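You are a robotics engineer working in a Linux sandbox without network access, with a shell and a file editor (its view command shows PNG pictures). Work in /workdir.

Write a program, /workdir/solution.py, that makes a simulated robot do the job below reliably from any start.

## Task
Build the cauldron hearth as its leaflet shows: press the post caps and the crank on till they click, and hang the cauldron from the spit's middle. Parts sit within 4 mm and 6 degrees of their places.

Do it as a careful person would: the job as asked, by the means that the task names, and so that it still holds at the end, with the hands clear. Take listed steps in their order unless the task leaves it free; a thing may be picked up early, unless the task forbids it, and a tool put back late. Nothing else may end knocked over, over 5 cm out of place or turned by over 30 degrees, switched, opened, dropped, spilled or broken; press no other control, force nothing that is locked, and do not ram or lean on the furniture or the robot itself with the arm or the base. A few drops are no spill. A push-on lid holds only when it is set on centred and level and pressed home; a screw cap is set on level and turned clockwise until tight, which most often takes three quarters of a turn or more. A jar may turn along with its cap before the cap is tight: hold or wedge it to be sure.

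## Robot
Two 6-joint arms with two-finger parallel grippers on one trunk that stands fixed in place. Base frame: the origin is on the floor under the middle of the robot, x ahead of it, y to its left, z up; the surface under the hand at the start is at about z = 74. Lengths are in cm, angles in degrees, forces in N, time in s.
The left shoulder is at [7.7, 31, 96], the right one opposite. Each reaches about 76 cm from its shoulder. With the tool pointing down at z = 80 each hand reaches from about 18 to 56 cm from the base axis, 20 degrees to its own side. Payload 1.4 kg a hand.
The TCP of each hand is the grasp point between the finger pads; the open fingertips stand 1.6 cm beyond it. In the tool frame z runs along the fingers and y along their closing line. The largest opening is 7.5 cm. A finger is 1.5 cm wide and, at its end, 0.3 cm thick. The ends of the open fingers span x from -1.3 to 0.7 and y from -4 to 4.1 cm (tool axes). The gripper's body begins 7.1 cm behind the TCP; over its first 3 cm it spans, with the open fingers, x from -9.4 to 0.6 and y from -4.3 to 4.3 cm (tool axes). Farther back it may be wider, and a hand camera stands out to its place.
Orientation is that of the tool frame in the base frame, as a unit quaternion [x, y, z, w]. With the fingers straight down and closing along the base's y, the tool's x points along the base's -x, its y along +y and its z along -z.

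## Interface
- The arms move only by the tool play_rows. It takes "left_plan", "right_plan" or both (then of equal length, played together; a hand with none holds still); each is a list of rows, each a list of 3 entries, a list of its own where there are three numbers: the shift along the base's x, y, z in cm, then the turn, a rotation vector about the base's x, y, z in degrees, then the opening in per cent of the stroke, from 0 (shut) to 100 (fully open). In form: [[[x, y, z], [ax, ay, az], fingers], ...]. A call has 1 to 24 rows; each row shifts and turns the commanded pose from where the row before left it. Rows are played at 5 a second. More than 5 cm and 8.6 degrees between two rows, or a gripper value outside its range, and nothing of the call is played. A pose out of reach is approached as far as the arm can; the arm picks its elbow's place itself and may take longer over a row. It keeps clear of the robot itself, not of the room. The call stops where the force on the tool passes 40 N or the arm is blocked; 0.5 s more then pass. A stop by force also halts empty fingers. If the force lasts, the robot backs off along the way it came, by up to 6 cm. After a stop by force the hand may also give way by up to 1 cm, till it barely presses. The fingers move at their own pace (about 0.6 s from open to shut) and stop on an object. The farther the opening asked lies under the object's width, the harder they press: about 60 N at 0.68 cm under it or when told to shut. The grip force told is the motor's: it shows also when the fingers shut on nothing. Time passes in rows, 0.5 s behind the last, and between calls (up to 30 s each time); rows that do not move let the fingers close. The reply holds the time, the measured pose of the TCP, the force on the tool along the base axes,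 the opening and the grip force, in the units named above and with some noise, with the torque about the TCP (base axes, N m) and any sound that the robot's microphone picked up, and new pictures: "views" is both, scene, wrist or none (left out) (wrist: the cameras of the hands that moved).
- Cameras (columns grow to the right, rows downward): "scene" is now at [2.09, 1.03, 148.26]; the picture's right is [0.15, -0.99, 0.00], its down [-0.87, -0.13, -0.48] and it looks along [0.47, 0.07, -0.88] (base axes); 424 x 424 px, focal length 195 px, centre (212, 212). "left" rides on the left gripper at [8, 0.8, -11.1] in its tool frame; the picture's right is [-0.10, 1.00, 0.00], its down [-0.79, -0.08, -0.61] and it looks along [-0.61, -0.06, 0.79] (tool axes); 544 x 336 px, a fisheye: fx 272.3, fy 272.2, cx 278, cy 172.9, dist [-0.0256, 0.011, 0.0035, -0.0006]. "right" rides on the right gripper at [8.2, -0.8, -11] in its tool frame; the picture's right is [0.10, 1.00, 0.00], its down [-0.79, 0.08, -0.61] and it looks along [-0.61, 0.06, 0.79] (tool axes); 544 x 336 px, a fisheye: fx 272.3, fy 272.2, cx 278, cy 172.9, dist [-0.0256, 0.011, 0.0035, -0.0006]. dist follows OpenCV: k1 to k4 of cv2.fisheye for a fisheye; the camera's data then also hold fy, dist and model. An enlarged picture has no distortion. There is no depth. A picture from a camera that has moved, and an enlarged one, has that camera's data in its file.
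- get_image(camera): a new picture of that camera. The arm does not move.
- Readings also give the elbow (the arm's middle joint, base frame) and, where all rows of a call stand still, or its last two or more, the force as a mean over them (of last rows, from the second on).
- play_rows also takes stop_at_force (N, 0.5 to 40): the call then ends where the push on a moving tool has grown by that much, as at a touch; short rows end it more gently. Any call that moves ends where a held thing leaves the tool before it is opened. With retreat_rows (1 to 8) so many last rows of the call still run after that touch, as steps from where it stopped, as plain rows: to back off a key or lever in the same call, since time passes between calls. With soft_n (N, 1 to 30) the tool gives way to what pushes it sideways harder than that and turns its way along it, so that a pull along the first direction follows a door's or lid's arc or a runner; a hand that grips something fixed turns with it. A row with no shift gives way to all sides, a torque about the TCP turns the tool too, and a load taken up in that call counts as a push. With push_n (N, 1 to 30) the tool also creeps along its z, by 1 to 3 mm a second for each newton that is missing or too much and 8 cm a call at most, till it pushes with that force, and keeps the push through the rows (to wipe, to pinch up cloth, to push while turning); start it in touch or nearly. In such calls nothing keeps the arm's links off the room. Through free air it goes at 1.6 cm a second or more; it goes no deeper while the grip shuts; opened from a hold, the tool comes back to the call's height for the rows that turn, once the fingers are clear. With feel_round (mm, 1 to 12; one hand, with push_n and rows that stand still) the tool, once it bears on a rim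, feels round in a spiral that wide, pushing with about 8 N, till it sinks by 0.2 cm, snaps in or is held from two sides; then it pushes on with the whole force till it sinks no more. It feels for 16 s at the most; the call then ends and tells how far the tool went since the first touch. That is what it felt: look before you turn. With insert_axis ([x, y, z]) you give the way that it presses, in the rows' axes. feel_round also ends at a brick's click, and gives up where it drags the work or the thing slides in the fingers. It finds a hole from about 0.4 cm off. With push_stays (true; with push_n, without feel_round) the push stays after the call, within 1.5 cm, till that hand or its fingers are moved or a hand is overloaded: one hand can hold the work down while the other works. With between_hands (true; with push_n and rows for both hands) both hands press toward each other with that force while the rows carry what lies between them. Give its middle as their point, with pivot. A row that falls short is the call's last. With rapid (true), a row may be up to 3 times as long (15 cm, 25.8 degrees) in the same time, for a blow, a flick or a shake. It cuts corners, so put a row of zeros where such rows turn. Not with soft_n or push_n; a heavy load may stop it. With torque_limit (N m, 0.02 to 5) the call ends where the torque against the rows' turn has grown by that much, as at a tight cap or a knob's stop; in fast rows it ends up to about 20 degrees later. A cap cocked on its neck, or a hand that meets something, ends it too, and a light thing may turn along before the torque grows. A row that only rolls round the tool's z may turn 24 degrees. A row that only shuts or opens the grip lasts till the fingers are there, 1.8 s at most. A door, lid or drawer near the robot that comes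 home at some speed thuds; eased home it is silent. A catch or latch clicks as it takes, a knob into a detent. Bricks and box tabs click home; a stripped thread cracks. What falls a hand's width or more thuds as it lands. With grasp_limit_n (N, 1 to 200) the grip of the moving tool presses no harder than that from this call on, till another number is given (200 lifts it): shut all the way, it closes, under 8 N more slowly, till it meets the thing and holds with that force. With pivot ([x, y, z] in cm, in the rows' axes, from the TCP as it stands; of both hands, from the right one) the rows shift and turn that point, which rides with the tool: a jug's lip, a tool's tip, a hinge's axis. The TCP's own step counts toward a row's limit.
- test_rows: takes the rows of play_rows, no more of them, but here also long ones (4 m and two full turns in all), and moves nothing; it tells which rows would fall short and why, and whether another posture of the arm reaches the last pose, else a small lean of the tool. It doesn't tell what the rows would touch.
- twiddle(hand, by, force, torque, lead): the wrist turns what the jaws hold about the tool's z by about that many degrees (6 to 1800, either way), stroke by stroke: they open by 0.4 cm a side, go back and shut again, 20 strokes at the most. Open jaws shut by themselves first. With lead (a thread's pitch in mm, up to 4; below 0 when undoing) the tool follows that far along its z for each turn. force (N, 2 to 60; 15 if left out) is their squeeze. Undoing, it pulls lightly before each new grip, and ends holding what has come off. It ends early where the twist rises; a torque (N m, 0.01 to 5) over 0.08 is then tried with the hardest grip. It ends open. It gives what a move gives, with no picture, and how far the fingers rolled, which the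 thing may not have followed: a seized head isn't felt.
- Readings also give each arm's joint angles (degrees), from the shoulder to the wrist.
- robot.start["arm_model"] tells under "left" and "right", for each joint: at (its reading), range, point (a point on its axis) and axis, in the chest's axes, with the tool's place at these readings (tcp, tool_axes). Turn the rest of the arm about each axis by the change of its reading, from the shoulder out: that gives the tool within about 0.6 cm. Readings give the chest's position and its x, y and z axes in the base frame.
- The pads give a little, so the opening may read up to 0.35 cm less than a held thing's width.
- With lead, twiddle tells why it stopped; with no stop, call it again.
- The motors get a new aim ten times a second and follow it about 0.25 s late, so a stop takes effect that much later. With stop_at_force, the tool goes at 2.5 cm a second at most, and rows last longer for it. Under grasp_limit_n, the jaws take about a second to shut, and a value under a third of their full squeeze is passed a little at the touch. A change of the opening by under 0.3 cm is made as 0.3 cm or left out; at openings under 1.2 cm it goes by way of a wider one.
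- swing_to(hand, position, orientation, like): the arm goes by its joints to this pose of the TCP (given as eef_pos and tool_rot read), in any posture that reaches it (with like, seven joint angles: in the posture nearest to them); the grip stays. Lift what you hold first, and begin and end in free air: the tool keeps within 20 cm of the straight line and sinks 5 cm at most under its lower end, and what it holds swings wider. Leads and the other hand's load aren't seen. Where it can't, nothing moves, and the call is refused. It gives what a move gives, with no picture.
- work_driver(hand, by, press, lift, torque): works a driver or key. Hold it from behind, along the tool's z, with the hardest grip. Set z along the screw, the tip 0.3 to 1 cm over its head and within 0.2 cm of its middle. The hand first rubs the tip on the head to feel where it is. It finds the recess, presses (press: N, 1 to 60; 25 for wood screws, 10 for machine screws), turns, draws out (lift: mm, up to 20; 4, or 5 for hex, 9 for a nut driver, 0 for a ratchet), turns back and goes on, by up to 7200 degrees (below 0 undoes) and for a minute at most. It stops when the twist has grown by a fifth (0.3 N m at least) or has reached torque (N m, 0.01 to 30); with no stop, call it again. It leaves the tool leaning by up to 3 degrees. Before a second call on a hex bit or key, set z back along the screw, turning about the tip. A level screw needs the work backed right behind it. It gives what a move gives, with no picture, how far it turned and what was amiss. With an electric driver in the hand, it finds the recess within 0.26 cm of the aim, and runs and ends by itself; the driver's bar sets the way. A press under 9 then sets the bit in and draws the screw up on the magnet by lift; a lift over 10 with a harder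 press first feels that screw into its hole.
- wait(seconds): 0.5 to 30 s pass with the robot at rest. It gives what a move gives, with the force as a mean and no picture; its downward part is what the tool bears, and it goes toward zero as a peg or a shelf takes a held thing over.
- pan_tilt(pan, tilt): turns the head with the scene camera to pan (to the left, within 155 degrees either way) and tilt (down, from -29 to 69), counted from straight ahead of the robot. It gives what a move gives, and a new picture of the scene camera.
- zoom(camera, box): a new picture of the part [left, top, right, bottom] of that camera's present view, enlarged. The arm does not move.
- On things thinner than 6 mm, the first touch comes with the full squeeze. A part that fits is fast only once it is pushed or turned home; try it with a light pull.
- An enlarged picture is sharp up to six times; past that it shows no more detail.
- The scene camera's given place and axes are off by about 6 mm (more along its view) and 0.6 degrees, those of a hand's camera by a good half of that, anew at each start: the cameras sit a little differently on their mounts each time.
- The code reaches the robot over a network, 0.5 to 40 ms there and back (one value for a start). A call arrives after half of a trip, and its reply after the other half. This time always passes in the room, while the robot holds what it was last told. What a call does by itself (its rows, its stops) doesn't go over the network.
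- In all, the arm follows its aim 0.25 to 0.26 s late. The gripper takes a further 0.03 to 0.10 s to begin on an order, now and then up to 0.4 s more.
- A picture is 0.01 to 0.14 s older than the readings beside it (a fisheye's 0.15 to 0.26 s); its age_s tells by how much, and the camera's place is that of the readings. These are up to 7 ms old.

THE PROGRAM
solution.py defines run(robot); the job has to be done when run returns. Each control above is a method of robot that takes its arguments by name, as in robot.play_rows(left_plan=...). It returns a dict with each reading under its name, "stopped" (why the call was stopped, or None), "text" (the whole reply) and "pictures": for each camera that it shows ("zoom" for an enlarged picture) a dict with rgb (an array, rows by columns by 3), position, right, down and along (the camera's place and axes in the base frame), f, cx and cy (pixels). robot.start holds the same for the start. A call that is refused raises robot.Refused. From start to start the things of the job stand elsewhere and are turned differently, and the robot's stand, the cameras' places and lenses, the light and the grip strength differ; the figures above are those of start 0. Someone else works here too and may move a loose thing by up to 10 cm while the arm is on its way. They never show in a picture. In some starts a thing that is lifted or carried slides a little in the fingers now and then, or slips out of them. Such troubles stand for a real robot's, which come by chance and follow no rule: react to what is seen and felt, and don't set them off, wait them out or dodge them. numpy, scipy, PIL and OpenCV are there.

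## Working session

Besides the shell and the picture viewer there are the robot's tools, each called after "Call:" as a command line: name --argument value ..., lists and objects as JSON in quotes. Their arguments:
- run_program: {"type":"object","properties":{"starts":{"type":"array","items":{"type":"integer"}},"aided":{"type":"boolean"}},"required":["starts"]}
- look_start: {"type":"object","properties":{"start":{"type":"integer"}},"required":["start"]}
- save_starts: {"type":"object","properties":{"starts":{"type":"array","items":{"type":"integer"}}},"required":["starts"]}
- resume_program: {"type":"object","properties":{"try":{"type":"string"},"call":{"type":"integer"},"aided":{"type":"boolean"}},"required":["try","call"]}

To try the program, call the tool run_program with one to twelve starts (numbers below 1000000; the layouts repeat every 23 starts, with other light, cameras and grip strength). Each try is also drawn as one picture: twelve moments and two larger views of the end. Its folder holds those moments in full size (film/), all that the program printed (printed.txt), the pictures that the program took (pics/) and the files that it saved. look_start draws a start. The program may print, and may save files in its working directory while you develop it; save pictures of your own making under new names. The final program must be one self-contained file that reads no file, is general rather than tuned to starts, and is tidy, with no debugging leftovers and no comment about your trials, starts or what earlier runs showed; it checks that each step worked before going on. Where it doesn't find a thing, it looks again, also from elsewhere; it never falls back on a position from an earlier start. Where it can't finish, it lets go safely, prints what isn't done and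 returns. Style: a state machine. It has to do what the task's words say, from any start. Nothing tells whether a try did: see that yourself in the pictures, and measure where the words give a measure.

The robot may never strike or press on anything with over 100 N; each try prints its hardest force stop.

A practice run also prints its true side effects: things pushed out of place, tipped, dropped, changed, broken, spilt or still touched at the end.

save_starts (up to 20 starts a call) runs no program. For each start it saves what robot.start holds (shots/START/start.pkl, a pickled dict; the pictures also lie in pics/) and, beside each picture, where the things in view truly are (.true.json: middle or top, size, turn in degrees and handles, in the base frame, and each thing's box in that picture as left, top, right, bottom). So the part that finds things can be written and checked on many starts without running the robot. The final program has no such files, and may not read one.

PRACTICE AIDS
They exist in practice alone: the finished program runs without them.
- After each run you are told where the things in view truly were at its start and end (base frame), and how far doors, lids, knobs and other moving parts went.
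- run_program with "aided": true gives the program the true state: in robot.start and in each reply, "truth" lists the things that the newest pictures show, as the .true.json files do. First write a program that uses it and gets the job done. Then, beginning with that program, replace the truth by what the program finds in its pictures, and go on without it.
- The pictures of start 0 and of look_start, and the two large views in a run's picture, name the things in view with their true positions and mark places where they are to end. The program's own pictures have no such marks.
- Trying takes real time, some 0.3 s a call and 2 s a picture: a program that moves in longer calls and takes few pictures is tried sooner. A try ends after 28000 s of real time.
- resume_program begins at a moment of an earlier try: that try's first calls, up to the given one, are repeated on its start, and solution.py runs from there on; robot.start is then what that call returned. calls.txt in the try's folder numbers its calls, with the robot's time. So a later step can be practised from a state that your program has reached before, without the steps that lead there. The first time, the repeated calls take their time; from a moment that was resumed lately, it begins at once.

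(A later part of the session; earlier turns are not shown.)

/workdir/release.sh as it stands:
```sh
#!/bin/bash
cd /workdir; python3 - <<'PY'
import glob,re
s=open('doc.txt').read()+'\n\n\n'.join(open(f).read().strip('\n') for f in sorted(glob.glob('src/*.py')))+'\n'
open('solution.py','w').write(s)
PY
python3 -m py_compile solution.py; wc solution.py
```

```bash
cd /workdir && sed -n 152,240p src/80_job.py; diff <(cat old/release_2.py) <(cat doc.txt; for f in src/*.py; do cat $f; done) | grep -v '^[<>] *$' | head -150
```

```text
        self.take(arm, part.kind.grips, k, twin)
        if (entered or seat.has_entered(part)) and not isinstance(seat, HookSeat):
            return self.steady if isinstance(seat, CrankSeat) else self.push
        self.lift(arm)
        return self.carry

    def clear_away(self):
        """Take up a part that is in the way, or would be hard to get at later."""
        self.part, arm, k, twin = self.clearing
        if not self.part.sure:
            self.finder.find(self.part)
            return self.choose
        arm.other.park()
        self.take(arm, self.part.kind.grips, k, twin)
        self.tries = 2
        self.lift(arm)
        return self.set_down

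    def present_grip(self):
        return Grips(self.part.kind, inverse(self.part.local)[None], np.array(self.arm.grip[:1]), np.zeros(1))

    def carry(self):
        arm, seat = self.arm, self.seat
        arm.sight([self.part], guesses=self.part.kind.spun(self.part.T))
        if not arm.holds_well():
            self.tries += 2
            raise Setback(f"the {self.part.kind.name} is slipping from the fingers")
        grips = self.present_grip()
        (cost,), (turned,), (twin,) = seat.costs(grips, Space(arm, alone=True, lenient=True))
        if cost > PASSING_COST + 8:
            takes = self.part.kind.grips
            costs = seat.costs(takes, Space(arm.other, [self.part], alone=True))[0] + takes.drawbacks
            self.passing = Handover(arm, grips, np.zeros(1), arm.other, takes, costs)
            if self.passing.cost + PASSING_COST < cost:
                return self.hand_over
            if np.isinf(cost):
                seat.setbacks += 1
                return self.set_down
        seat.turn = turned
        arm.other.park()
        arm.travel(seat.course()[-1] @ grips.poses[0, twin])
        return {HookSeat: self.hang, CrankSeat: self.steady}.get(type(seat), self.insert)

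    def hand_over(self):
        giver, passing = self.arm, self.passing
        giver.other.park()
        giver.travel(passing.offer)
        giver.sight([self.part])
        self.part.doubt = spread(0.3, 1.5)
        self.take(giver.other, passing.takes, *passing.take)
        self.let_go(giver)
        giver.park()
        return self.carry

    def steady(self):
        """The free hand takes the spit by its knob, pointing along it as nearly as it can."""
        arm, (spit,), way = self.arm.other, self.seat.bases, self.seat.way
        grips = spit.kind.grips_at([((0, 0, 9.75), EY, 1.6, 0)])
        cost = grips.costs(Space(arm, [spit]), [spit.T], TAKE_SLACK) + grips.drawbacks[:, None]
        cost += 6 * (spit.T @ grips.poses)[..., :3, 2] @ way
        if np.isinf(cost.min()):
            raise Setback("the spit's knob is out of reach")
        self.close_in(arm, spit, grips, *np.unravel_index(cost.argmin(), cost.shape))
        self.anchor = arm.hand.T
        return self.push if self.seat.has_entered(self.part) else self.insert

    # -- putting it on

    def aim(self, short, low=None, back=0.0):
        """The hand's pose that has the part so far short of its seat, perhaps leaning toward low and set back."""
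        T = self.part.kind.nearest(self.seat.short(short), self.part.T)
        if low is not None:
            tip = carry(T, self.seat.tip)
            T = pose(turn(np.cross(low, self.seat.way), LEAN), tip - back * low) @ shift(-tip) @ T
        return T @ inverse(self.part.local)

    @property
    def tip(self):
        """The point of the part that meets the seat first, in the tool frame."""
        return carry(inverse(self.arm.hand.T) @ self.part.kind.nearest(self.part.T, self.seat.T), self.seat.tip)

    def left_to_go(self):
        return float(self.seat.miss(self.part)[0])

    def engaged(self):
        short, beside, _ = self.seat.miss(self.part)
        return short < self.seat.entry - 1.15 * self.seat.give and beside < 0.42

    def sight_seat(self):
21d20
582c581,582
<     "slab": ((-0.11, -0.33, -0.4), 0.25, 0.06), "paper": ((0.0, -0.32, -0.37), 0.6, 0.15),
---
>     "slab": ((-0.11, -0.33, -0.4), 0.25, 0.06), "flank": ((-1.0, -0.2, -0.29), 0.35, 0.08),
>     "paper": ((0.0, -0.32, -0.37), 0.6, 0.15),
594c594,596
<     """Points on a shape, and the area that each stands for as seen from each bearing."""
---
>     """Points on a shape, and the area that each stands for as seen from each bearing.
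>     Steel mirrors its surroundings, and has its own colour only where it faces the eye."""
600,601c602,604
<         self.shown = np.array([area * np.maximum(normals @ d, 0) * ~shape.blocks(100 * d, self.points + 0.03 * normals)
<                                for d in BEARINGS], np.float32)
---
>         facing = np.maximum(BEARINGS @ normals.T, 0) ** np.where(self.colours == "steel", 7, 1)
>         hidden = np.array([shape.blocks(100 * d, self.points + 0.03 * normals) for d in BEARINGS])
>         self.shown = np.float32(area * facing * ~hidden)
612,613c615,619
<         self.ground = np.maximum(self.ground, self.likeness("slab") * self.cover(slab, slab.shape.solids[:1]))
<         self.known = np.zeros_like(self.ground)
---
>         block = slab.shape.solids[0].points
>         top, whole = self.cover(slab, [block[block[:, 2] > -1]]), self.cover(slab, [block])
>         flanks = cv2.dilate(whole & ~top, np.ones((3, 3)))
>         self.ground = np.max([self.ground, self.likeness("slab") * whole, self.likeness("flank") * flanks], axis=0)
>         self.known, self.shade = np.zeros_like(self.ground), whole * (self.tone[..., 0] < -0.1)
616c622
<                 cover = self.cover(body, [s for s in body.shape.solids if s.colour == colour])
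---
>                 cover = self.cover(body, [s.points for s in body.shape.solids if s.colour == colour])
626c632
<     def cover(self, body, solids):
---
>     def cover(self, body, hulls):
629,630c635,636
<         for solid in solids:
<             d = carry(back, solid.points)
---
>         for points in hulls:
>             d = carry(back, points)
643c649,650
<                 out = (own - self.ground) / (own + self.ground + self.known)
---
>                 ground = np.maximum(self.ground, own * self.shade * (colour == "steel"))
>                 out = (own - ground) / (own + ground + self.known)
671,672d677
1194c1199,1201
<             if part.kind.round and backing < 0.7:
---
>             if part.shape.radius > 7 and backing < 0.75:
>                 fits += [settle(U @ shift(0, 0, z)) for U in (T, T @ part.kind.flip) for z in np.arange(-4, 4.1, 0.8)]
>             elif part.kind.round and backing < 0.7:
2302,2303d2308
2414a2420,2422
> GOOD_FIT = 0.75
2490c2498
<         """Look at the place of a part from two or three sides and settle how it lies; tells whether it is there."""
---
>         """Look at the place of a part from two or three sides and settle how it lies; tells how well it fits, if at all."""
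2498c2506,2507
<         part.found = part.sure = edge_support > 0.35 and agreement + 2 * edge_support > 1.42
---
>         least = 1.15 if "steel" in part.kind.keys else 1.42
>         part.found = part.sure = edge_support > 0.35 and agreement + 2 * edge_support > least
2500c2509
<         return part.found
---
>         return part.found * (0.25 * agreement + edge_support)
2538,2540c2547,2557
<     def find(self, part):
<         """Make sure of a part's pose, wherever it has got to; tells whether that worked."""
<         if part.found and self.inspect(part):
---
>     def find(self, part, enough=GOOD_FIT):
>         """Make sure of a part's pose, wherever it has got to; tells whether that worked.
>         A fit that isn't good enough counts only if the next view leads to no better one."""
>         fits, tried = [], []
>         def is_here():
>             fits.append((self.inspect(part), part.T, part.doubt))
>             return fits[-1][0] > enough
>         if part.found and is_here():
2542d2558
<         tried = []
2548c2564
<                     if self.inspect(part):
---
>                     if is_here():
2549a2566,2569
>             if any(f[0] for f in fits):
>                 _, part.T, part.doubt = max(fits, key=lambda f: f[0])
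>                 part.found = part.sure = True
>                 return True
2611c2631,2632
<         if not self.part.sure and not self.finder.find(self.part):
---
>         wary = self.seat.setbacks % 4 == 3
>         if not self.part.sure and not self.finder.find(self.part, np.inf if wary else GOOD_FIT):
```

```bash
cd /workdir && ./release.sh && python3 lab/unused.py; cp solution.py old/release_3.py; grep -n "open(\|pickle\|truth\|imwrite\|import " solution.py | head -30
```

```text
  3127  19138 154901 solution.py
local awry {'part'}
long lines []
4:how its arm's readings differ from the truth. Every part is found by fitting its shape to colours and edges,
10:from contextlib import suppress
11:from functools import cached_property
12:from itertools import chain
14:import cv2
15:import numpy as np
16:from scipy.linalg import block_diag
17:from scipy.sparse.csgraph import dijkstra
18:from scipy.spatial import ConvexHull, cKDTree
19:from scipy.spatial.transform import Rotation
1311:    """What lies between an arm's readings and the truth, learnt from its camera's views of the slab.
1342:    def truth(self, q):
1361:        J, play = self.jacobian(q, self.truth(q)[:3, 3])
1366:        J, play = self.jacobian(q, self.truth(q)[:3, 3])
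1377:                miss = twist(seen, self.truth(posture) @ self.mount)
1522:        places = calibration.truth(ends)
1527:            T = calibration.truth(q)
1538:            T = calibration.truth(np.linspace(*ends, 5))
1546:        marks = np.c_[nodes / 4, calibration.truth(nodes)[:, :3, 3]]
1760:        self.hand = Frame(self.bias @ self.calibration.truth(self.q))
1841:            start = self.bias @ self.calibration.truth(self.goal)
1868:        commands, start, effort = [], self.bias @ self.calibration.truth(self.goal), self.effort
1899:    def open(self, width, **options):
1907:                self.open(self.grip[0] + TAKE_SLACK + 0.2)
1909:            self.open(0, grasp_limit_n=SQUEEZE)
1945:        self.hand.T = nudge(self.hand.T, FORGETTING * twist(self.calibration.truth(self.q), self.hand.T))
1964:        self.bias = self.hand.T @ inverse(self.calibration.truth(self.q))
2024:        """Look at the slab from many postures and learn how the readings differ from the truth."""
2040:                self.hand = Frame(calibration.truth(self.q))
2657:        arm.open(width + TAKE_SLACK)
```

```bash
cd /workdir && grep -n "truth" src/*.py doc.txt | cut -c1-150; grep -n "\.truth(" lab/*.py | cut -c1-120 | head -20; cat doc.txt
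```

```text
src/40_kinematics.py:88:    """What lies between an arm's readings and the truth, learnt from its camera's views of the slab.
src/40_kinematics.py:119:    def truth(self, q):
src/40_kinematics.py:138:        J, play = self.jacobian(q, self.truth(q)[:3, 3])
src/40_kinematics.py:143:        J, play = self.jacobian(q, self.truth(q)[:3, 3])
src/40_kinematics.py:154:                miss = twist(seen, self.truth(posture) @ self.mount)
src/50_space.py:84:        places = calibration.truth(ends)
src/50_space.py:89:            T = calibration.truth(q)
src/50_space.py:100:            T = calibration.truth(np.linspace(*ends, 5))
src/50_space.py:108:        marks = np.c_[nodes / 4, calibration.truth(nodes)[:, :3, 3]]
src/60_arm.py:50:        self.hand = Frame(self.bias @ self.calibration.truth(self.q))
src/60_arm.py:131:            start = self.bias @ self.calibration.truth(self.goal)
src/60_arm.py:158:        commands, start, effort = [], self.bias @ self.calibration.truth(self.goal), self.effort
src/60_arm.py:235:        self.hand.T = nudge(self.hand.T, FORGETTING * twist(self.calibration.truth(self.q), self.hand.T))
src/60_arm.py:254:        self.bias = self.hand.T @ inverse(self.calibration.truth(self.q))
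src/60_arm.py:314:        """Look at the slab from many postures and learn how the readings differ from the truth."""
src/60_arm.py:330:                self.hand = Frame(calibration.truth(self.q))
doc.txt:4:how its arm's readings differ from the truth. Every part is found by fitting its shape to colours and edges,
lab/dev.py:71:    x=twist(c,s.truth(q)@s.mount);old(s,q,c,cov);say('  cal',q.round(),x[:3],np.degrees(x[3:]),v=3)
lab/e7.py:5:    L.go(h,pose(R,[34.5,-16.6,88]),op=60);t=L.truth(h,'little toadstool');print(t);p=np.array(t['centre'])
lab/e7.py:9:    L.go(h,shift(0,0,6)@G,line=True);print(L.truth(h,'little toadstool'))
lab/e7.py:14:            t=L.truth(h,'little toadstool');d=hole+[*off,2.5+.5]-t['centre'];L.go(h,shift(d)@L.T(h),line=Tr
lab/e7.py:15:        t=L.truth(h,'little toadstool');print('--',off,np.array(t['centre'])-hole-[0,0,2.5],t['tilt'])
lab/e7.py:16:        L.show(h,'down',L.rel(h,(0,0,-.25),8,2));t=L.truth(h,'little toadstool');e=np.array(t['centre'])-ho
lab/e7.py:19:            L.show(h,'feel',L.rel(h,(0,0,0),4,push_n=8,feel_round=5,insert_axis=[0,0,-1]));t=L.truth(h,'lit
lab/e8.py:5:    L.go(h,pose(R,[34.5,-16.6,88]),op=60);t=L.truth(h,'little toadstool');p=np.array(t['centre'])
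lab/e8.py:12:        t=L.truth(h,'little toadstool');return np.array(t['centre'])-hole-[0,0,2.5],t['tilt']
lab/lab2.py:22:                st[h+'_true']=s.cal[h].truth(s.ch[h].inverse(read(st,h)));st[h+'_mount']=s.cal[h].mount;s
lab/lab2.py:25:    def T(s,h): return s.cal[h].truth(s.q(h))
lab/replay.py:12:        if np.abs(arm.bias-pose()).max()>1e-9 and key in bias: arm.hand.T=bias[key]@arm.calibration.tru
"""Builds the cauldron hearth in the order of its leaflet.

The head's camera finds the slab and the loose parts; each hand's camera then learns, from views of the slab,
how its arm's readings differ from the truth. Every part is found by fitting its shape to colours and edges,
taken with a grip that also suits its seat, brought there under the camera's eye, pushed home (the caps and
the crank till they click) and looked at once it is let go. Class Job is the state machine.
Lengths are in cm, angles in degrees, forces in N; poses are 4 x 4 matrices.
"""
```

```bash
cd /workdir && sed -i 's/calibration\.truth(/calibration.actual(/g; s/self\.truth(/self.actual(/g; s/def truth(self, q)/def actual(self, q)/; s/an arm.s readings and the truth,/an arm'"'"'s readings and its actual pose,/' src/*.py && sed -i 's/s\.truth(q)/s.actual(q)/' lab/dev.py && sed -i 's/calibration\.truth(/calibration.actual(/g' lab/*.py && sed -i "s/how its arm's readings differ from the truth\./how far its arm's readings are off./" doc.txt && sed -i 's/learn how the readings differ from the truth\./learn how far the readings are off./' src/60_arm.py && grep -n "truth" src/*.py doc.txt; sed -n 86,125p src/40_kinematics.py; cat doc.txt; grep -n "def awry" -A6 src/65_seats.py | head -50
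```

```text
class Calibration:
    """What lies between an arm's readings and its actual pose, learnt from its camera's views of the slab.

    The unknowns: joint offsets (6), sag under the hand's weight (6), the foot's place and tilt (6)
    and the camera's seat on the hand (6)."""

    PLAY = np.radians([0.13, 0.08, 0.08, 0.14, 0.14, 0.14])

    def __init__(self, chain, mount):
        self.chain, self.seat = chain, mount
        self.x, self.views = np.zeros(24), []
        self.prior = block_diag(np.diag(np.radians([1.5, 1.5, 1.5, 3, 3, 4]) ** 2),
                                np.diag(np.radians([0.01, 0.2, 0.2, 0.4, 0.4, 0.3]) ** 2),
                                spread(0.8, (0.15, 0.15, 0.01)), spread(0.3, 0.4))
        self.covariance = self.prior.copy()

    @property
    def mount(self):
        return nudge(self.seat, self.x[18:])

    def loads(self, q):
        points, axes, T = self.chain.links(q)
        lever = np.cross(carry(T, [(-3, 0, -8)]) - points, -EZ)
        return (lever * axes).sum(-1) / (10, 30, 30, 10, 10, 10)

    def errors(self, q):
        return np.degrees(self.x[:6] + self.x[6:12] * self.loads(q))

    def stand(self):
        foot = shift(self.chain.foot)
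        return nudge(foot, self.x[12:18]) @ inverse(foot)

    def actual(self, q):
        return self.stand() @ self.chain.forward(q + self.errors(q))

    def posture(self, T):
        """The readings at which the hand truly has this pose."""
        q = self.chain.inverse(inverse(self.stand()) @ T)
        return q - self.errors(q - np.degrees(self.x[:6]))
"""Builds the cauldron hearth in the order of its leaflet.

The head's camera finds the slab and the loose parts; each hand's camera then learns, from views of the slab,
how far its arm's readings are off. Every part is found by fitting its shape to colours and edges,
taken with a grip that also suits its seat, brought there under the camera's eye, pushed home (the caps and
the crank till they click) and looked at once it is let go. Class Job is the state machine.
Lengths are in cm, angles in degrees, forces in N; poses are 4 x 4 matrices.
"""

74:    def awry(self, part):
75-        """How far a part that is on still needs adjusting, as a share of what will pass."""
76-        return 0.0
77-
78-    def way_out(self, part):
79-        """The poses by which a part gets clear, if it is in the seat or at its opening."""
80-        short, beside, _ = self.miss(part)
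--
139:    def awry(self, part):
140-        return max(abs(log.local[1, 3] - WOODPILE[1]) for log in [part, *self.bases]) / 0.2
141-
142-    def rest(self, part):
143-        alone = not self.below and not self.pile[1].part
144-        self.play = (1.5 if alone else 0.1, 0.05, 1.0), (1, 20 if alone else 2, 1)
145-        super().rest(part)
--
201:    def awry(self, part):
202-        return gap(part.T, self.T)[1] / 3.5
203-
204-    def arc(self, part, share):
205-        """The crank's poses while it is turned for a share of the way till it hangs down."""
206-        R = self.T[:3, :3].T @ part.T[:3, :3]
207-        degrees = np.degrees(np.arctan2(R[1, 0], R[0, 0]))
```

```bash
cd /workdir && ./release.sh && python3 lab/unused.py; cp solution.py old/release_3.py; grep -c "truth" solution.py; md5sum solution.py
```

```text
  3127  19137 154901 solution.py
local awry {'part'}
long lines []
0
c79987eaae3e9afc2c1626f6dcfa9af6  solution.py
```

Call:
run_program --starts '[179,180,181,182,183,184,185,186,187,188,189,190]'

```text
start 179: the program ran to its end; ended at 1605 s after 946 calls; force stops 0; side effects: none; picture: runs/053_start179/film.png
truly, at the start (base frame, cm): flame light middle [33.8, 5.8, 76.4], turned -156.0 degrees; fire ring middle [51.4, 46.3, 74.7], turned 102.0 degrees; forked post middle [61.1, 37.0, 83.0], turned -90.0 degrees; forked post middle [61.1, 31.2, 83.0], turned 0.0 degrees; spit bar middle [49.8, -23.0, 76.5], turned -90.0 degrees; big spit gear middle [60.3, -16.9, 77.4], turned 180.0 degrees; little spit gear middle [60.3, -11.4, 76.6], turned 180.0 degrees; hook cauldron middle [60.3, 25.0, 79.9], turned -70.0 degrees; fire log middle [39.5, 16.5, 75.6], turned 178.0 degrees; fire log middle [39.5, 7.0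, 75.6], turned 178.0 degrees; fire log middle [39.5, -2.5, 75.6], turned 178.0 degrees; little pumpkin middle [34.4, 0.1, 76.3], turned 1.0 degrees; little toadstool middle [34.5, -16.8, 76.5], turned -96.0 degrees; post cap middle [39.0, 38.3, 76.0], turned -168.0 degrees; post cap middle [53.0, 28.0, 76.0], turned 121.0 degrees; spit crank middle [52.2, -14.0, 75.7], turned 0.0 degrees
truly, at the end (base frame, cm): flame light middle [56.0, 7.0, 78.4], turned -46.0 degrees; fire ring middle [56.1, 7.0, 77.8], turned 29.0 degrees; forked post middle [56.1, -0.5, 83.6], turned -90.0 degrees; forked post middle [56.1, 14.5, 83.6], turned -90.0 degrees; spit bar middle [56.1, 6.7, 90.1], turned 0.0 degrees; big spit gear middle [56.1, -2.0, 90.0], turned -180.0 degrees; little spit gear middle [56.1, -2.8, 90.0], turned 0.0 degrees; hook cauldron middle [56.1, 7.1, 85.9], turned -90.0 degrees; fire log middle [49.6, 13.4, 77.8], turned 0.0 degrees; fire log middle [48.1, 13.4, 77.8], turned 0.0 degrees; fire log middle [48.9, 13.4, 78.9], turned 0.0 degrees; little pumpkin middle [48.9, -2.0, 77.8], turned 8.0 degrees; little toadstool middle [48.5, 4.0, 78.0], turned -135.0 degrees; post cap middle [56.1, -0.5, 91.9], turned 90.0 degrees; post cap middle [56.1, 14.5, 91.9], turned 91.0 degrees; spit crank middle [56.3, -5.3, 88.7], turned 0.0 degrees
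setback: the cap isn't where it was
setback: the cap hasn't gone on
setback: the cap hasn't clicked
the hearth is built

start 180: the program ran to its end; ended at 1346 s after 796 calls; force stops 0; side effects: none; picture: runs/053_start180/film.png
truly, at the start (base frame, cm): flame light middle [49.2, 8.6, 76.8], turned -80.0 degrees; fire ring middle [48.2, 23.2, 75.6], turned 30.0 degrees; forked post middle [61.1, 22.0, 83.0], turned -90.0 degrees; forked post middle [61.1, 16.2, 83.0], turned 0.0 degrees; spit bar middle [49.8, -38.0, 76.5], turned -90.0 degrees; big spit gear middle [60.3, -31.9, 77.4], turned 180.0 degrees; little spit gear middle [60.3, -26.4, 76.6], turned 180.0 degrees; hook cauldron middle [60.3, 10.0, 79.9], turned -70.0 degrees; fire log middle [39.5, 1.5, 75.6], turned 178.0 degrees; fire log middle [39.5, -8.0, 75.6], turned 178.0 degrees; fire log middle [39.5, -17.5, 75.6], turned 178.0 degrees; little pumpkin middle [35.5, -27.0, 77.2], turned -66.0 degrees; little toadstool middle [37.7, -33.8, 77.4], turned 126.0 degrees; post cap middle [56.4, 33.6, 75.1], turned 38.0 degrees; post cap middle [35.4, 10.6, 76.0], turned 53.0 degrees; spit crank middle [52.2, -29.0, 75.7], turned 0.0 degrees
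truly, at the end (base frame, cm): flame light middle [56.0, -8.0, 78.4], turned -88.0 degrees; fire ring middle [56.0, -8.0, 77.8], turned 59.0 degrees; forked post middle [56.1, -15.5, 83.6], turned -90.0 degrees; forked post middle [56.1, -0.5, 83.6], turned -90.0 degrees; spit bar middle [56.1, -8.3, 90.1], turned 0.0 degrees; big spit gear middle [56.0, -17.0, 90.0], turned 180.0 degrees; little spit gear middle [56.0, -17.8, 90.0], turned 180.0 degrees; hook cauldron middle [56.1, -7.9, 85.9], turned -90.0 degrees; fire log middle [49.6, -1.6, 77.8], turned 0.0 degrees; fire log middle [48.2, -1.6, 77.8], turned -1.0 degrees; fire log middle [48.9, -1.7, 78.9], turned 0.0 degrees; little pumpkin middle [48.9, -17.0, 77.8], turned 8.0 degrees; little toadstool middle [48.5, -11.0, 78.0], turned 176.0 degrees; post cap middle [56.1, -15.5, 91.9], turned -90.0 degrees; post cap middle [56.1, -0.5, 91.9], turned 90.0 degrees; spit crank middle [56.0, -20.3, 88.7], turned 178.0 degrees
setback: stopped in row 5 (left hand): the arm was blocked; the commanded pose is now the measured one
the hearth is built

start 181: the program ran to its end; ended at 1445 s after 841 calls; force stops 0; side effects: none; picture: runs/053_start181/film.png
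truly, at the start (base frame, cm): flame light middle [36.2, 25.2, 76.8], turned -10.0 degrees; fire ring middle [39.6, 33.0, 75.6], turned -80.0 degrees; forked post middle [56.1, 32.0, 83.0], turned -90.0 degrees; forked post middle [56.1, 26.2, 83.0], turned 0.0 degrees; spit bar middle [44.8, -28.0, 76.5], turned -90.0 degrees; big spit gear middle [55.3, -21.9, 77.4], turned -180.0 degrees; little spit gear middle [55.3, -16.4, 76.6], turned 180.0 degrees; hook cauldron middle [59.2, 19.1, 79.9], turned -66.0 degrees; fire log middle [34.5, 11.5, 75.6], turned 179.0 degrees; fire log middle [34.5, 2.0, 75.6], turned 179.0 degrees; fire log middle [34.5, -7.5, 75.6], turned 179.0 degrees; little pumpkin middle [59.5, 1.9, 77.2], turned -165.0 degrees; little toadstool middle [38.2, -15.6, 77.4], turned 169.0 degrees; post cap middle [31.6, 38.3, 74.8], turned -61.0 degrees; post cap middle [35.6, 19.6, 76.0], turned 113.0 degrees; spit crank middle [47.2, -19.0, 75.7], turned 0.0 degrees
truly, at the end (base frame, cm): flame light middle [51.0, 2.0, 78.4], turned 23.0 degrees; fire ring middle [51.0, 2.0, 77.8], turned -30.0 degrees; forked post middle [51.1, -5.5, 83.6], turned -90.0 degrees; forked post middle [51.1, 9.5, 83.6], turned -90.0 degrees; spit bar middle [51.1, 1.7, 90.1], turned 0.0 degrees; big spit gear middle [51.2, -7.1, 90.0], turned -180.0 degrees; little spit gear middle [51.2, -7.9, 90.0], turned -180.0 degrees; hook cauldron middle [51.1, 2.2, 85.9], turned -89.0 degrees; fire log middle [44.6, 8.5, 77.8], turned 51.0 degrees; fire log middle [43.1, 8.4, 77.8], turned 0.0 degrees; fire log middle [43.9, 8.6, 78.9], turned 0.0 degrees; little pumpkin middle [43.9, -7.0, 77.8], turned -172.0 degrees; little toadstool middle [43.5, -1.0, 78.0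], turned -165.0 degrees; post cap middle [51.1, -5.5, 91.9], turned -89.0 degrees; post cap middle [51.1, 9.6, 91.9], turned 90.0 degrees; spit crank middle [51.2, -10.3, 88.7], turned 177.0 degrees
the hearth is built

start 182: the program ran to its end; ended at 231 s after 146 calls; force stops 0; side effects: none; picture: runs/053_start182/film.png
truly, at the start (base frame, cm): flame light middle [36.8, 21.5, 76.8], turned -175.0 degrees; fire ring middle [37.1, 36.5, 74.7], turned -124.0 degrees; forked post middle [46.1, 27.0, 83.0], turned -90.0 degrees; forked post middle [46.1, 21.2, 83.0], turned 0.0 degrees; spit bar middle [34.8, -33.0, 76.5], turned -90.0 degrees; big spit gear middle [45.3, -26.9, 77.4], turned 180.0 degrees; little spit gear middle [45.3, -21.4, 76.6], turned 180.0 degrees; hook cauldron middle [36.1, 13.5, 79.9], turned -179.0 degrees; fire log middle [24.5, 6.5, 75.6], turned 177.0 degrees; fire log middle [24.5, -3.0, 75.6], turned 176.0 degrees; fire log middle [24.5, -12.5, 75.6], turned 176.0 degrees; little pumpkin middle [29.8, -26.9, 77.2], turned 44.0 degrees; little toadstool middle [51.2, -33.5, 76.5], turned 131.0 degrees; post cap middle [21.4, 37.7, 75.1], turned -47.0 degrees; post cap middle [22.7, 14.5, 76.0], turned -117.0 degrees; spit crank middle [37.2, -24.0, 75.7], turned 0.0 degrees
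truly, at the end (base frame, cm): flame light middle [36.8, 21.5, 76.8], turned -175.0 degrees; fire ring middle [37.1, 36.5, 74.7], turned -124.0 degrees; forked post middle [46.1, 27.0, 83.0], turned -90.0 degrees; forked post middle [46.1, 21.2, 83.0], turned 0.0 degrees; spit bar middle [34.8, -33.0, 76.5], turned -90.0 degrees; big spit gear middle [45.3, -26.9, 77.4], turned 180.0 degrees; little spit gear middle [45.3, -21.4, 76.6], turned 180.0 degrees; hook cauldron middle [36.1, 13.5, 79.9], turned -179.0 degrees; fire log middle [24.5, 6.5, 75.6], turned 177.0 degrees; fire log middle [24.5, -3.0, 75.6], turned 176.0 degrees; fire log middle [24.5, -12.5, 75.6], turned 176.0 degrees; little pumpkin middle [29.8, -26.9, 77.2], turned 44.0 degrees; little toadstool middle [51.2, -33.5, 76.5], turned 131.0 degrees; post cap middle [21.4, 37.7, 75.1], turned -47.0 degrees; post cap middle [22.7, 14.5, 76.0], turned -117.0 degrees; spit crank middle [37.2, -24.0, 75.7], turned 0.0 degrees
setback: the right hand doesn't see the slab
setback: the right hand doesn't see the slab
setback: the right hand doesn't see the slab
not done: flame, ring, log, log, log, toadstool, pumpkin, post, post, spit, cap, cap, big gear, little gear, crank, cauldron

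start 183: the program ran to its end; ended at 1380 s after 788 calls; force stops 0; side effects: none; picture: runs/053_start183/film.png
truly, at the start (base frame, cm): flame light middle [42.3, 18.0, 76.8], turned -146.0 degrees; fire ring middle [53.2, 42.6, 74.7], turned 91.0 degrees; forked post middle [51.1, 32.0, 83.0], turned -90.0 degrees; forked post middle [51.1, 26.2, 83.0], turned 0.0 degrees; spit bar middle [39.8, -28.0, 76.5], turned -90.0 degrees; big spit gear middle [50.3, -21.9, 77.4], turned 180.0 degrees; little spit gear middle [50.3, -16.4, 76.6], turned 180.0 degrees; hook cauldron middle [39.1, 27.1, 79.9], turned 122.0 degrees; fire log middle [29.5, 11.5, 75.6], turned 178.0 degrees; fire log middle [29.5, 2.0, 75.6], turned 178.0 degrees; fire log middle [29.5, -7.5, 75.6], turned 178.0 degrees; little pumpkin middle [24.6, -16.9, 76.3], turned 44.0 degrees; little toadstool middle [54.8, -5.3, 77.4], turned 103.0 degrees; post cap middle [59.2, 30.4, 75.1], turned -4.0 degrees; post cap middle [34.7, 20.3, 76.0], turned -95.0 degrees; spit crank middle [42.2, -19.0, 75.7], turned 0.0 degrees
truly, at the end (base frame, cm): flame light middle [46.1, 2.0, 78.4], turned -161.0 degrees; fire ring middle [46.0, 2.0, 77.8], turned 45.0 degrees; forked post middle [46.1, -5.5, 83.6], turned -90.0 degrees; forked post middle [46.1, 9.5, 83.6], turned -90.0 degrees; spit bar middle [46.1, 1.7, 90.1], turned 0.0 degrees; big spit gear middle [46.1, -7.0, 90.0], turned 180.0 degrees; little spit gear middle [46.1, -7.8, 90.0], turned 180.0 degrees; hook cauldron middle [46.1, 2.1, 85.9], turned -89.0 degrees; fire log middle [39.6, 8.5, 77.8], turned 64.0 degrees; fire log middle [38.2, 8.4, 77.8], turned 0.0 degrees; fire log middle [38.9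, 8.4, 78.9], turned 107.0 degrees; little pumpkin middle [38.9, -7.0, 77.8], turned -38.0 degrees; little toadstool middle [38.5, -1.0, 78.0], turned 120.0 degrees; post cap middle [46.1, -5.5, 91.9], turned -90.0 degrees; post cap middle [46.1, 9.5, 91.9], turned -90.0 degrees; spit crank middle [46.1, -10.3, 88.7], turned 178.0 degrees
the hearth is built

start 184: the program ran to its end; ended at 1351 s after 798 calls; force stops 0; side effects: none; picture: runs/053_start184/film.png
truly, at the start (base frame, cm): flame light middle [38.9, 18.5, 76.8], turned 100.0 degrees; fire ring middle [55.4, 43.7, 74.7], turned 94.0 degrees; forked post middle [56.1, 32.0, 83.0], turned -90.0 degrees; forked post middle [56.1, 26.2, 83.0], turned 0.0 degrees; spit bar middle [44.8, -28.0, 76.5], turned -90.0 degrees; big spit gear middle [55.3, -21.9, 77.4], turned 180.0 degrees; little spit gear middle [55.3, -16.4, 76.6], turned 180.0 degrees; hook cauldron middle [49.8, 20.9, 79.9], turned -131.0 degrees; fire log middle [34.5, 11.5, 75.6], turned 177.0 degrees; fire log middle [34.5, 2.0, 75.6], turned 177.0 degrees; fire log middle [34.5, -7.5, 75.6], turned 177.0 degrees; little pumpkin middle [34.0, -21.5, 77.2], turned -6.0 degrees; little toadstool middle [61.8, -28.7, 75.4], turned -86.0 degrees; post cap middle [32.5, 34.4, 76.0], turned -19.0 degrees; post cap middle [61.1, 27.2, 75.8], turned 142.0 degrees; spit crank middle [47.2, -19.0, 75.7], turned 0.0 degrees
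truly, at the end (base frame, cm): flame light middle [51.1, 2.0, 78.4], turned 83.0 degrees; fire ring middle [51.1, 1.9, 77.8], turned 30.0 degrees; forked post middle [51.1, -5.5, 83.6], turned -90.0 degrees; forked post middle [51.1, 9.5, 83.6], turned -91.0 degrees; spit bar middle [51.1, 1.7, 90.1], turned 0.0 degrees; big spit gear middle [51.1, -7.0, 90.0], turned -180.0 degrees; little spit gear middle [51.2, -7.9, 90.0], turned -180.0 degrees; hook cauldron middle [51.1, 2.0, 85.9], turned -89.0 degrees; fire log middle [44.6, 8.5, 77.8], turned 49.0 degrees; fire log middle [43.1, 8.5, 77.8], turned 0.0 degrees; fire log middle [43.9, 8.6, 78.9], turned 0.0 degrees; little pumpkin middle [43.9, -7.0, 77.8], turned 67.0 degrees; little toadstool middle [43.5, -1.0, 78.0], turned -103.0 degrees; post cap middle [51.1, -5.5, 91.9], turned -90.0 degrees; post cap middle [51.1, 9.5, 91.9], turned 90.0 degrees; spit crank middle [51.1, -10.3, 88.7], turned 175.0 degrees
setback: the cap hasn't clicked
the hearth is built

start 185: the program ran to its end; ended at 1636 s after 923 calls; force stops 0; side effects: none; picture: runs/053_start185/film.png
truly, at the start (base frame, cm): flame light middle [61.5, 23.1, 76.4], turned 106.0 degrees; fire ring middle [41.3, 40.8, 74.7], turned -39.0 degrees; forked post middle [56.1, 27.0, 83.0], turned -90.0 degrees; forked post middle [56.1, 21.2, 83.0], turned 0.0 degrees; spit bar middle [44.8, -33.0, 76.5], turned -90.0 degrees; big spit gear middle [55.3, -26.9, 77.4], turned 180.0 degrees; little spit gear middle [55.3, -21.4, 76.6], turned 180.0 degrees; hook cauldron middle [42.5, 23.7, 79.9], turned 179.0 degrees; fire log middle [34.5, 6.5, 75.6], turned 179.0 degrees; fire log middle [34.5, -3.0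, 75.6], turned 179.0 degrees; fire log middle [34.5, -12.5, 75.6], turned 179.0 degrees; little pumpkin middle [31.6, 14.0, 77.2], turned 121.0 degrees; little toadstool middle [40.7, -19.2, 77.4], turned -74.0 degrees; post cap middle [38.0, 30.9, 75.7], turned 130.0 degrees; post cap middle [29.2, 20.1, 75.6], turned -93.0 degrees; spit crank middle [47.2, -24.0, 75.7], turned 0.0 degrees
truly, at the end (base frame, cm): flame light middle [51.1, -2.9, 78.4], turned 108.0 degrees; fire ring middle [51.2, -3.0, 77.8], turned -16.0 degrees; forked post middle [51.1, -10.4, 83.6], turned -90.0 degrees; forked post middle [51.1, 4.6, 83.6], turned -90.0 degrees; spit bar middle [51.1, -3.3, 90.1], turned 0.0 degrees; big spit gear middle [51.2, -11.9, 90.0], turned -180.0 degrees; little spit gear middle [51.2, -12.8, 90.0], turned -180.0 degrees; hook cauldron middle [51.1, -2.9, 85.9], turned -90.0 degrees; fire log middle [44.6, 3.5, 77.8], turned 114.0 degrees; fire log middle [43.1, 3.6, 77.8], turned 0.0 degrees; fire log middle [43.9, 3.6, 78.9], turned 178.0 degrees; little pumpkin middle [43.9, -11.9, 77.8], turned 97.0 degrees; little toadstool middle [43.5, -5.9, 78.0], turned -61.0 degrees; post cap middle [51.1, -10.4, 91.9], turned 90.0 degrees; post cap middle [51.1, 4.6, 91.9], turned 89.0 degrees; spit crank middle [51.2, -15.3, 88.7], turned 6.0 degrees
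setback: the cap hasn't clicked
the hearth is built

start 186: the program ran to its end; ended at 1447 s after 842 calls; force stops 0; side effects: none; picture: runs/053_start186/film.png
truly, at the start (base frame, cm): flame light middle [33.4, 23.5, 76.8], turned 179.0 degrees; fire ring middle [63.9, 41.0, 74.7], turned 42.0 degrees; forked post middle [56.1, 37.0, 83.0], turned -90.0 degrees; forked post middle [56.1, 31.2, 83.0], turned 0.0 degrees; spit bar middle [44.8, -23.0, 76.5], turned -90.0 degrees; big spit gear middle [55.3, -16.9, 77.4], turned 180.0 degrees; little spit gear middle [55.3, -11.4, 76.6], turned 180.0 degrees; hook cauldron middle [40.3, 26.7, 79.9], turned 78.0 degrees; fire log middle [34.5, 16.5, 75.6], turned 176.0 degrees; fire log middle [34.5, 7.0, 75.6], turned 176.0 degrees; fire log middle [34.5, -2.5, 75.6], turned 176.0 degrees; little pumpkin middle [32.8, -10.6, 77.2], turned -132.0 degrees; little toadstool middle [40.8, -17.8, 77.4], turned 93.0 degrees; post cap middle [42.0, 35.8, 76.0], turned 6.0 degrees; post cap middle [27.2, 29.5, 74.8], turned 171.0 degrees; spit crank middle [47.2, -14.0, 75.7], turned 0.0 degrees
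truly, at the end (base frame, cm): flame light middle [51.0, 7.0, 78.4], turned -153.0 degrees; fire ring middle [51.0, 6.9, 77.8], turned 59.0 degrees; forked post middle [51.1, -0.5, 83.6], turned -90.0 degrees; forked post middle [51.1, 14.5, 83.6], turned -91.0 degrees; spit bar middle [51.1, 6.7, 90.1], turned 40.0 degrees; big spit gear middle [51.1, -2.0, 90.0], turned -180.0 degrees; little spit gear middle [51.1, -2.8, 90.0], turned -180.0 degrees; hook cauldron middle [51.1, 7.3, 85.9], turned -90.0 degrees; fire log middle [44.6, 13.4, 77.8], turned 114.0 degrees; fire log middle [43.1, 13.5, 77.8], turned 0.0 degrees; fire log middle [43.9, 13.5, 78.9], turned 178.0 degrees; little pumpkin middle [43.9, -2.0, 77.8], turned -127.0 degrees; little toadstool middle [43.5, 4.0, 78.0], turned 104.0 degrees; post cap middle [51.1, 14.5, 91.9], turned -91.0 degrees; post cap middle [51.1, -0.5, 91.9], turned -90.0 degrees; spit crank middle [51.1, -5.3, 88.7], turned 177.0 degrees
setback: stopped in row 5 (right hand): the arm was blocked; the commanded pose is now the measured one
setback: the cap hasn't clicked
the hearth is built

start 187: the program ran to its end; ended at 1370 s after 799 calls; force stops 0; side effects: none; picture: runs/053_start187/film.png
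truly, at the start (base frame, cm): flame light middle [54.4, 20.9, 76.8], turned -25.0 degrees; fire ring middle [29.8, 44.9, 75.6], turned 95.0 degrees; forked post middle [51.1, 42.0, 83.0], turned -90.0 degrees; forked post middle [51.1, 36.2, 83.0], turned 0.0 degrees; spit bar middle [39.8, -18.0, 76.5], turned -90.0 degrees; big spit gear middle [50.3, -11.9, 77.4], turned 180.0 degrees; little spit gear middle [50.3, -6.4, 76.6], turned 180.0 degrees; hook cauldron middle [29.7, 29.2, 79.9], turned -87.0 degrees; fire log middle [29.5, 21.5, 75.6], turned 178.0 degrees; fire log middle [29.5, 12.0, 75.6], turned 178.0 degrees; fire log middle [29.5, 2.5, 75.6], turned 178.0 degrees; little pumpkin middle [30.4, -9.9, 77.2], turned -91.0 degrees; little toadstool middle [39.1, -14.2, 77.4], turned 7.0 degrees; post cap middle [54.6, 49.5, 75.1], turned 95.0 degrees; post cap middle [54.7, 37.6, 76.0], turned 114.0 degrees; spit crank middle [42.2, -9.0, 75.7], turned 0.0 degrees
truly, at the end (base frame, cm): flame light middle [46.1, 12.0, 78.4], turned -51.0 degrees; fire ring middle [46.1, 12.0, 77.8], turned 105.0 degrees; forked post middle [46.1, 4.5, 83.6], turned -90.0 degrees; forked post middle [46.1, 19.5, 83.6], turned -90.0 degrees; spit bar middle [46.1, 11.7, 90.1], turned 0.0 degrees; big spit gear middle [46.1, 3.0, 90.0], turned -180.0 degrees; little spit gear middle [46.1, 2.1, 90.0], turned -180.0 degrees; hook cauldron middle [46.1, 12.1, 85.9], turned -91.0 degrees; fire log middle [39.6, 18.4, 77.8], turned 114.0 degrees; fire log middle [38.1, 18.5, 77.8], turned 0.0 degrees; fire log middle [38.9, 18.6, 78.9], turned 178.0 degrees; little pumpkin middle [38.9, 3.0, 77.8], turned -24.0 degrees; little toadstool middle [38.5, 9.0, 78.0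], turned 61.0 degrees; post cap middle [46.1, 4.5, 91.9], turned 91.0 degrees; post cap middle [46.1, 19.5, 91.9], turned 90.0 degrees; spit crank middle [46.1, -0.4, 88.7], turned 158.0 degrees
setback: the ring has slipped from the fingers
setback: the pumpkin isn't where it was
the hearth is built

start 188: the program ran to its end; ended at 1343 s after 797 calls; force stops 0; side effects: none; picture: runs/053_start188/film.png
truly, at the start (base frame, cm): flame light middle [29.6, 27.9, 76.8], turned 130.0 degrees; fire ring middle [52.8, 45.9, 74.7], turned 58.0 degrees; forked post middle [51.1, 37.0, 83.0], turned -90.0 degrees; forked post middle [51.1, 31.2, 83.0], turned 0.0 degrees; spit bar middle [39.8, -23.0, 76.5], turned -90.0 degrees; big spit gear middle [50.3, -16.9, 77.4], turned 180.0 degrees; little spit gear middle [50.3, -11.4, 76.6], turned 180.0 degrees; hook cauldron middle [44.4, 27.7, 79.9], turned 103.0 degrees; fire log middle [29.5, 16.5, 75.6], turned 177.0 degrees; fire log middle [29.5, 7.0, 75.6], turned 177.0 degrees; fire log middle [29.5, -2.5, 75.6], turned 176.0 degrees; little pumpkin middle [26.3, -17.0, 77.2], turned 176.0 degrees; little toadstool middle [33.9, -16.7, 77.4], turned -113.0 degrees; post cap middle [37.5, 50.7, 75.1], turned 175.0 degrees; post cap middle [35.6, 23.4, 76.0], turned 20.0 degrees; spit crank middle [42.2, -14.0, 75.7], turned 0.0 degrees
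truly, at the end (base frame, cm): flame light middle [46.1, 7.0, 78.4], turned 173.0 degrees; fire ring middle [46.1, 7.0, 77.8], turned 0.0 degrees; forked post middle [46.1, -0.5, 83.6], turned -90.0 degrees; forked post middle [46.1, 14.5, 83.6], turned -90.0 degrees; spit bar middle [46.2, 6.7, 90.1], turned 0.0 degrees; big spit gear middle [46.2, -2.0, 90.0], turned -180.0 degrees; little spit gear middle [46.2, -2.9, 90.0], turned -180.0 degrees; hook cauldron middle [46.2, 7.1, 85.9], turned -91.0 degrees; fire log middle [39.7, 13.5, 77.8], turned 50.0 degrees; fire log middle [38.2, 13.5, 77.8], turned 0.0 degrees; fire log middle [38.9, 13.5, 78.9], turned 0.0 degrees; little pumpkin middle [38.9, -2.0, 77.8], turned 111.0 degrees; little toadstool middle [38.5, 4.0, 78.0], turned -139.0 degrees; post cap middle [46.1, -0.5, 91.9], turned 90.0 degrees; post cap middle [46.1, 14.5, 91.9], turned 90.0 degrees; spit crank middle [46.2, -5.3, 88.7], turned 178.0 degrees
setback: the left hand doesn't see the slab
setback: the left arm fell short
the hearth is built

start 189: the program ran to its end; ended at 1278 s after 743 calls; force stops 0; side effects: none; picture: runs/053_start189/film.png
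truly, at the start (base frame, cm): flame light middle [26.1, 23.4, 76.8], turned 44.0 degrees; fire ring middle [42.5, 35.3, 74.7], turned 5.0 degrees; forked post middle [51.1, 27.0, 83.0], turned -90.0 degrees; forked post middle [51.1, 21.2, 83.0], turned 0.0 degrees; spit bar middle [39.8, -33.0, 76.5], turned -90.0 degrees; big spit gear middle [50.3, -26.9, 77.4], turned 180.0 degrees; little spit gear middle [50.3, -21.4, 76.6], turned 180.0 degrees; hook cauldron middle [47.5, 14.0, 79.9], turned -166.0 degrees; fire log middle [29.5, 6.5, 75.6], turned 177.0 degrees; fire log middle [29.5, -3.0, 75.6], turned 177.0 degrees; fire log middle [29.5, -12.5, 75.6], turned 176.0 degrees; little pumpkin middle [25.4, -23.6, 77.2], turned -148.0 degrees; little toadstool middle [32.7, -19.7, 77.4], turned -157.0 degrees; post cap middle [49.4, 36.6, 75.1], turned -77.0 degrees; post cap middle [35.7, 13.4, 76.0], turned 115.0 degrees; spit crank middle [42.2, -24.0, 75.7], turned 0.0 degrees
truly, at the end (base frame, cm): flame light middle [46.0, -3.0, 78.4], turned 106.0 degrees; fire ring middle [46.0, -2.9, 77.8], turned 30.0 degrees; forked post middle [46.1, -10.5, 83.6], turned -90.0 degrees; forked post middle [46.1, 4.5, 83.6], turned -90.0 degrees; spit bar middle [46.1, -3.3, 90.1], turned 0.0 degrees; big spit gear middle [46.2, -12.0, 90.0], turned -180.0 degrees; little spit gear middle [46.2, -12.8, 90.0], turned -180.0 degrees; hook cauldron middle [46.1, -2.8, 85.9], turned -91.0 degrees; fire log middle [39.6, 3.5, 77.8], turned 115.0 degrees; fire log middle [38.1, 3.6, 77.8], turned 0.0 degrees; fire log middle [38.9, 3.5, 78.9], turned 178.0 degrees; little pumpkin middle [38.9, -12.0, 77.8], turned -52.0 degrees; little toadstool middle [38.5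, -6.0, 78.0], turned -90.0 degrees; post cap middle [46.1, -10.5, 91.9], turned -91.0 degrees; post cap middle [46.1, 4.5, 91.9], turned 89.0 degrees; spit crank middle [46.2, -15.4, 88.7], turned 6.0 degrees
the hearth is built

start 190: the program ran to its end; ended at 1429 s after 836 calls; force stops 0; side effects: none; picture: runs/053_start190/film.png
truly, at the start (base frame, cm): flame light middle [23.8, 17.1, 76.4], turned -25.0 degrees; fire ring middle [42.8, 47.0, 74.7], turned -177.0 degrees; forked post middle [51.1, 32.0, 83.0], turned -90.0 degrees; forked post middle [51.1, 26.2, 83.0], turned 0.0 degrees; spit bar middle [39.8, -28.0, 76.5], turned -90.0 degrees; big spit gear middle [50.3, -21.9, 77.4], turned 180.0 degrees; little spit gear middle [50.3, -16.4, 76.6], turned 180.0 degrees; hook cauldron middle [52.2, 19.8, 79.9], turned 9.0 degrees; fire log middle [29.5, 11.5, 75.6], turned 176.0 degrees; fire log middle [29.5, 2.0, 75.6], turned 176.0 degrees; fire log middle [29.5, -7.5, 75.6], turned 176.0 degrees; little pumpkin middle [26.0, -21.1, 77.2], turned 43.0 degrees; little toadstool middle [24.4, -14.0, 76.5], turned -71.0 degrees; post cap middle [23.5, 34.2, 75.1], turned 105.0 degrees; post cap middle [25.8, 5.4, 76.0], turned 104.0 degrees; spit crank middle [42.2, -19.0, 75.7], turned 0.0 degrees
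truly, at the end (base frame, cm): flame light middle [46.1, 2.0, 78.4], turned 54.0 degrees; fire ring middle [46.0, 2.0, 77.8], turned -165.0 degrees; forked post middle [46.1, -5.5, 83.6], turned -90.0 degrees; forked post middle [46.1, 9.5, 83.6], turned -90.0 degrees; spit bar middle [46.2, 1.7, 90.1], turned 0.0 degrees; big spit gear middle [46.2, -7.0, 90.0], turned -180.0 degrees; little spit gear middle [46.2, -7.8, 90.0], turned -180.0 degrees; hook cauldron middle [46.1, 2.1, 85.9], turned -90.0 degrees; fire log middle [39.6, 8.5, 77.8], turned 159.0 degrees; fire log middle [38.2, 8.4, 77.8], turned 0.0 degrees; fire log middle [38.9, 8.6, 78.9], turned 179.0 degrees; little pumpkin middle [38.9, -7.0, 77.8], turned -7.0 degrees; little toadstool middle [38.5, -1.0, 78.0], turned -135.0 degrees; post cap middle [46.1, -5.5, 91.9], turned 91.0 degrees; post cap middle [46.1, 9.5, 91.9], turned 90.0 degrees; spit crank middle [46.1, -10.3, 88.7], turned 179.0 degrees
the hearth is built
```

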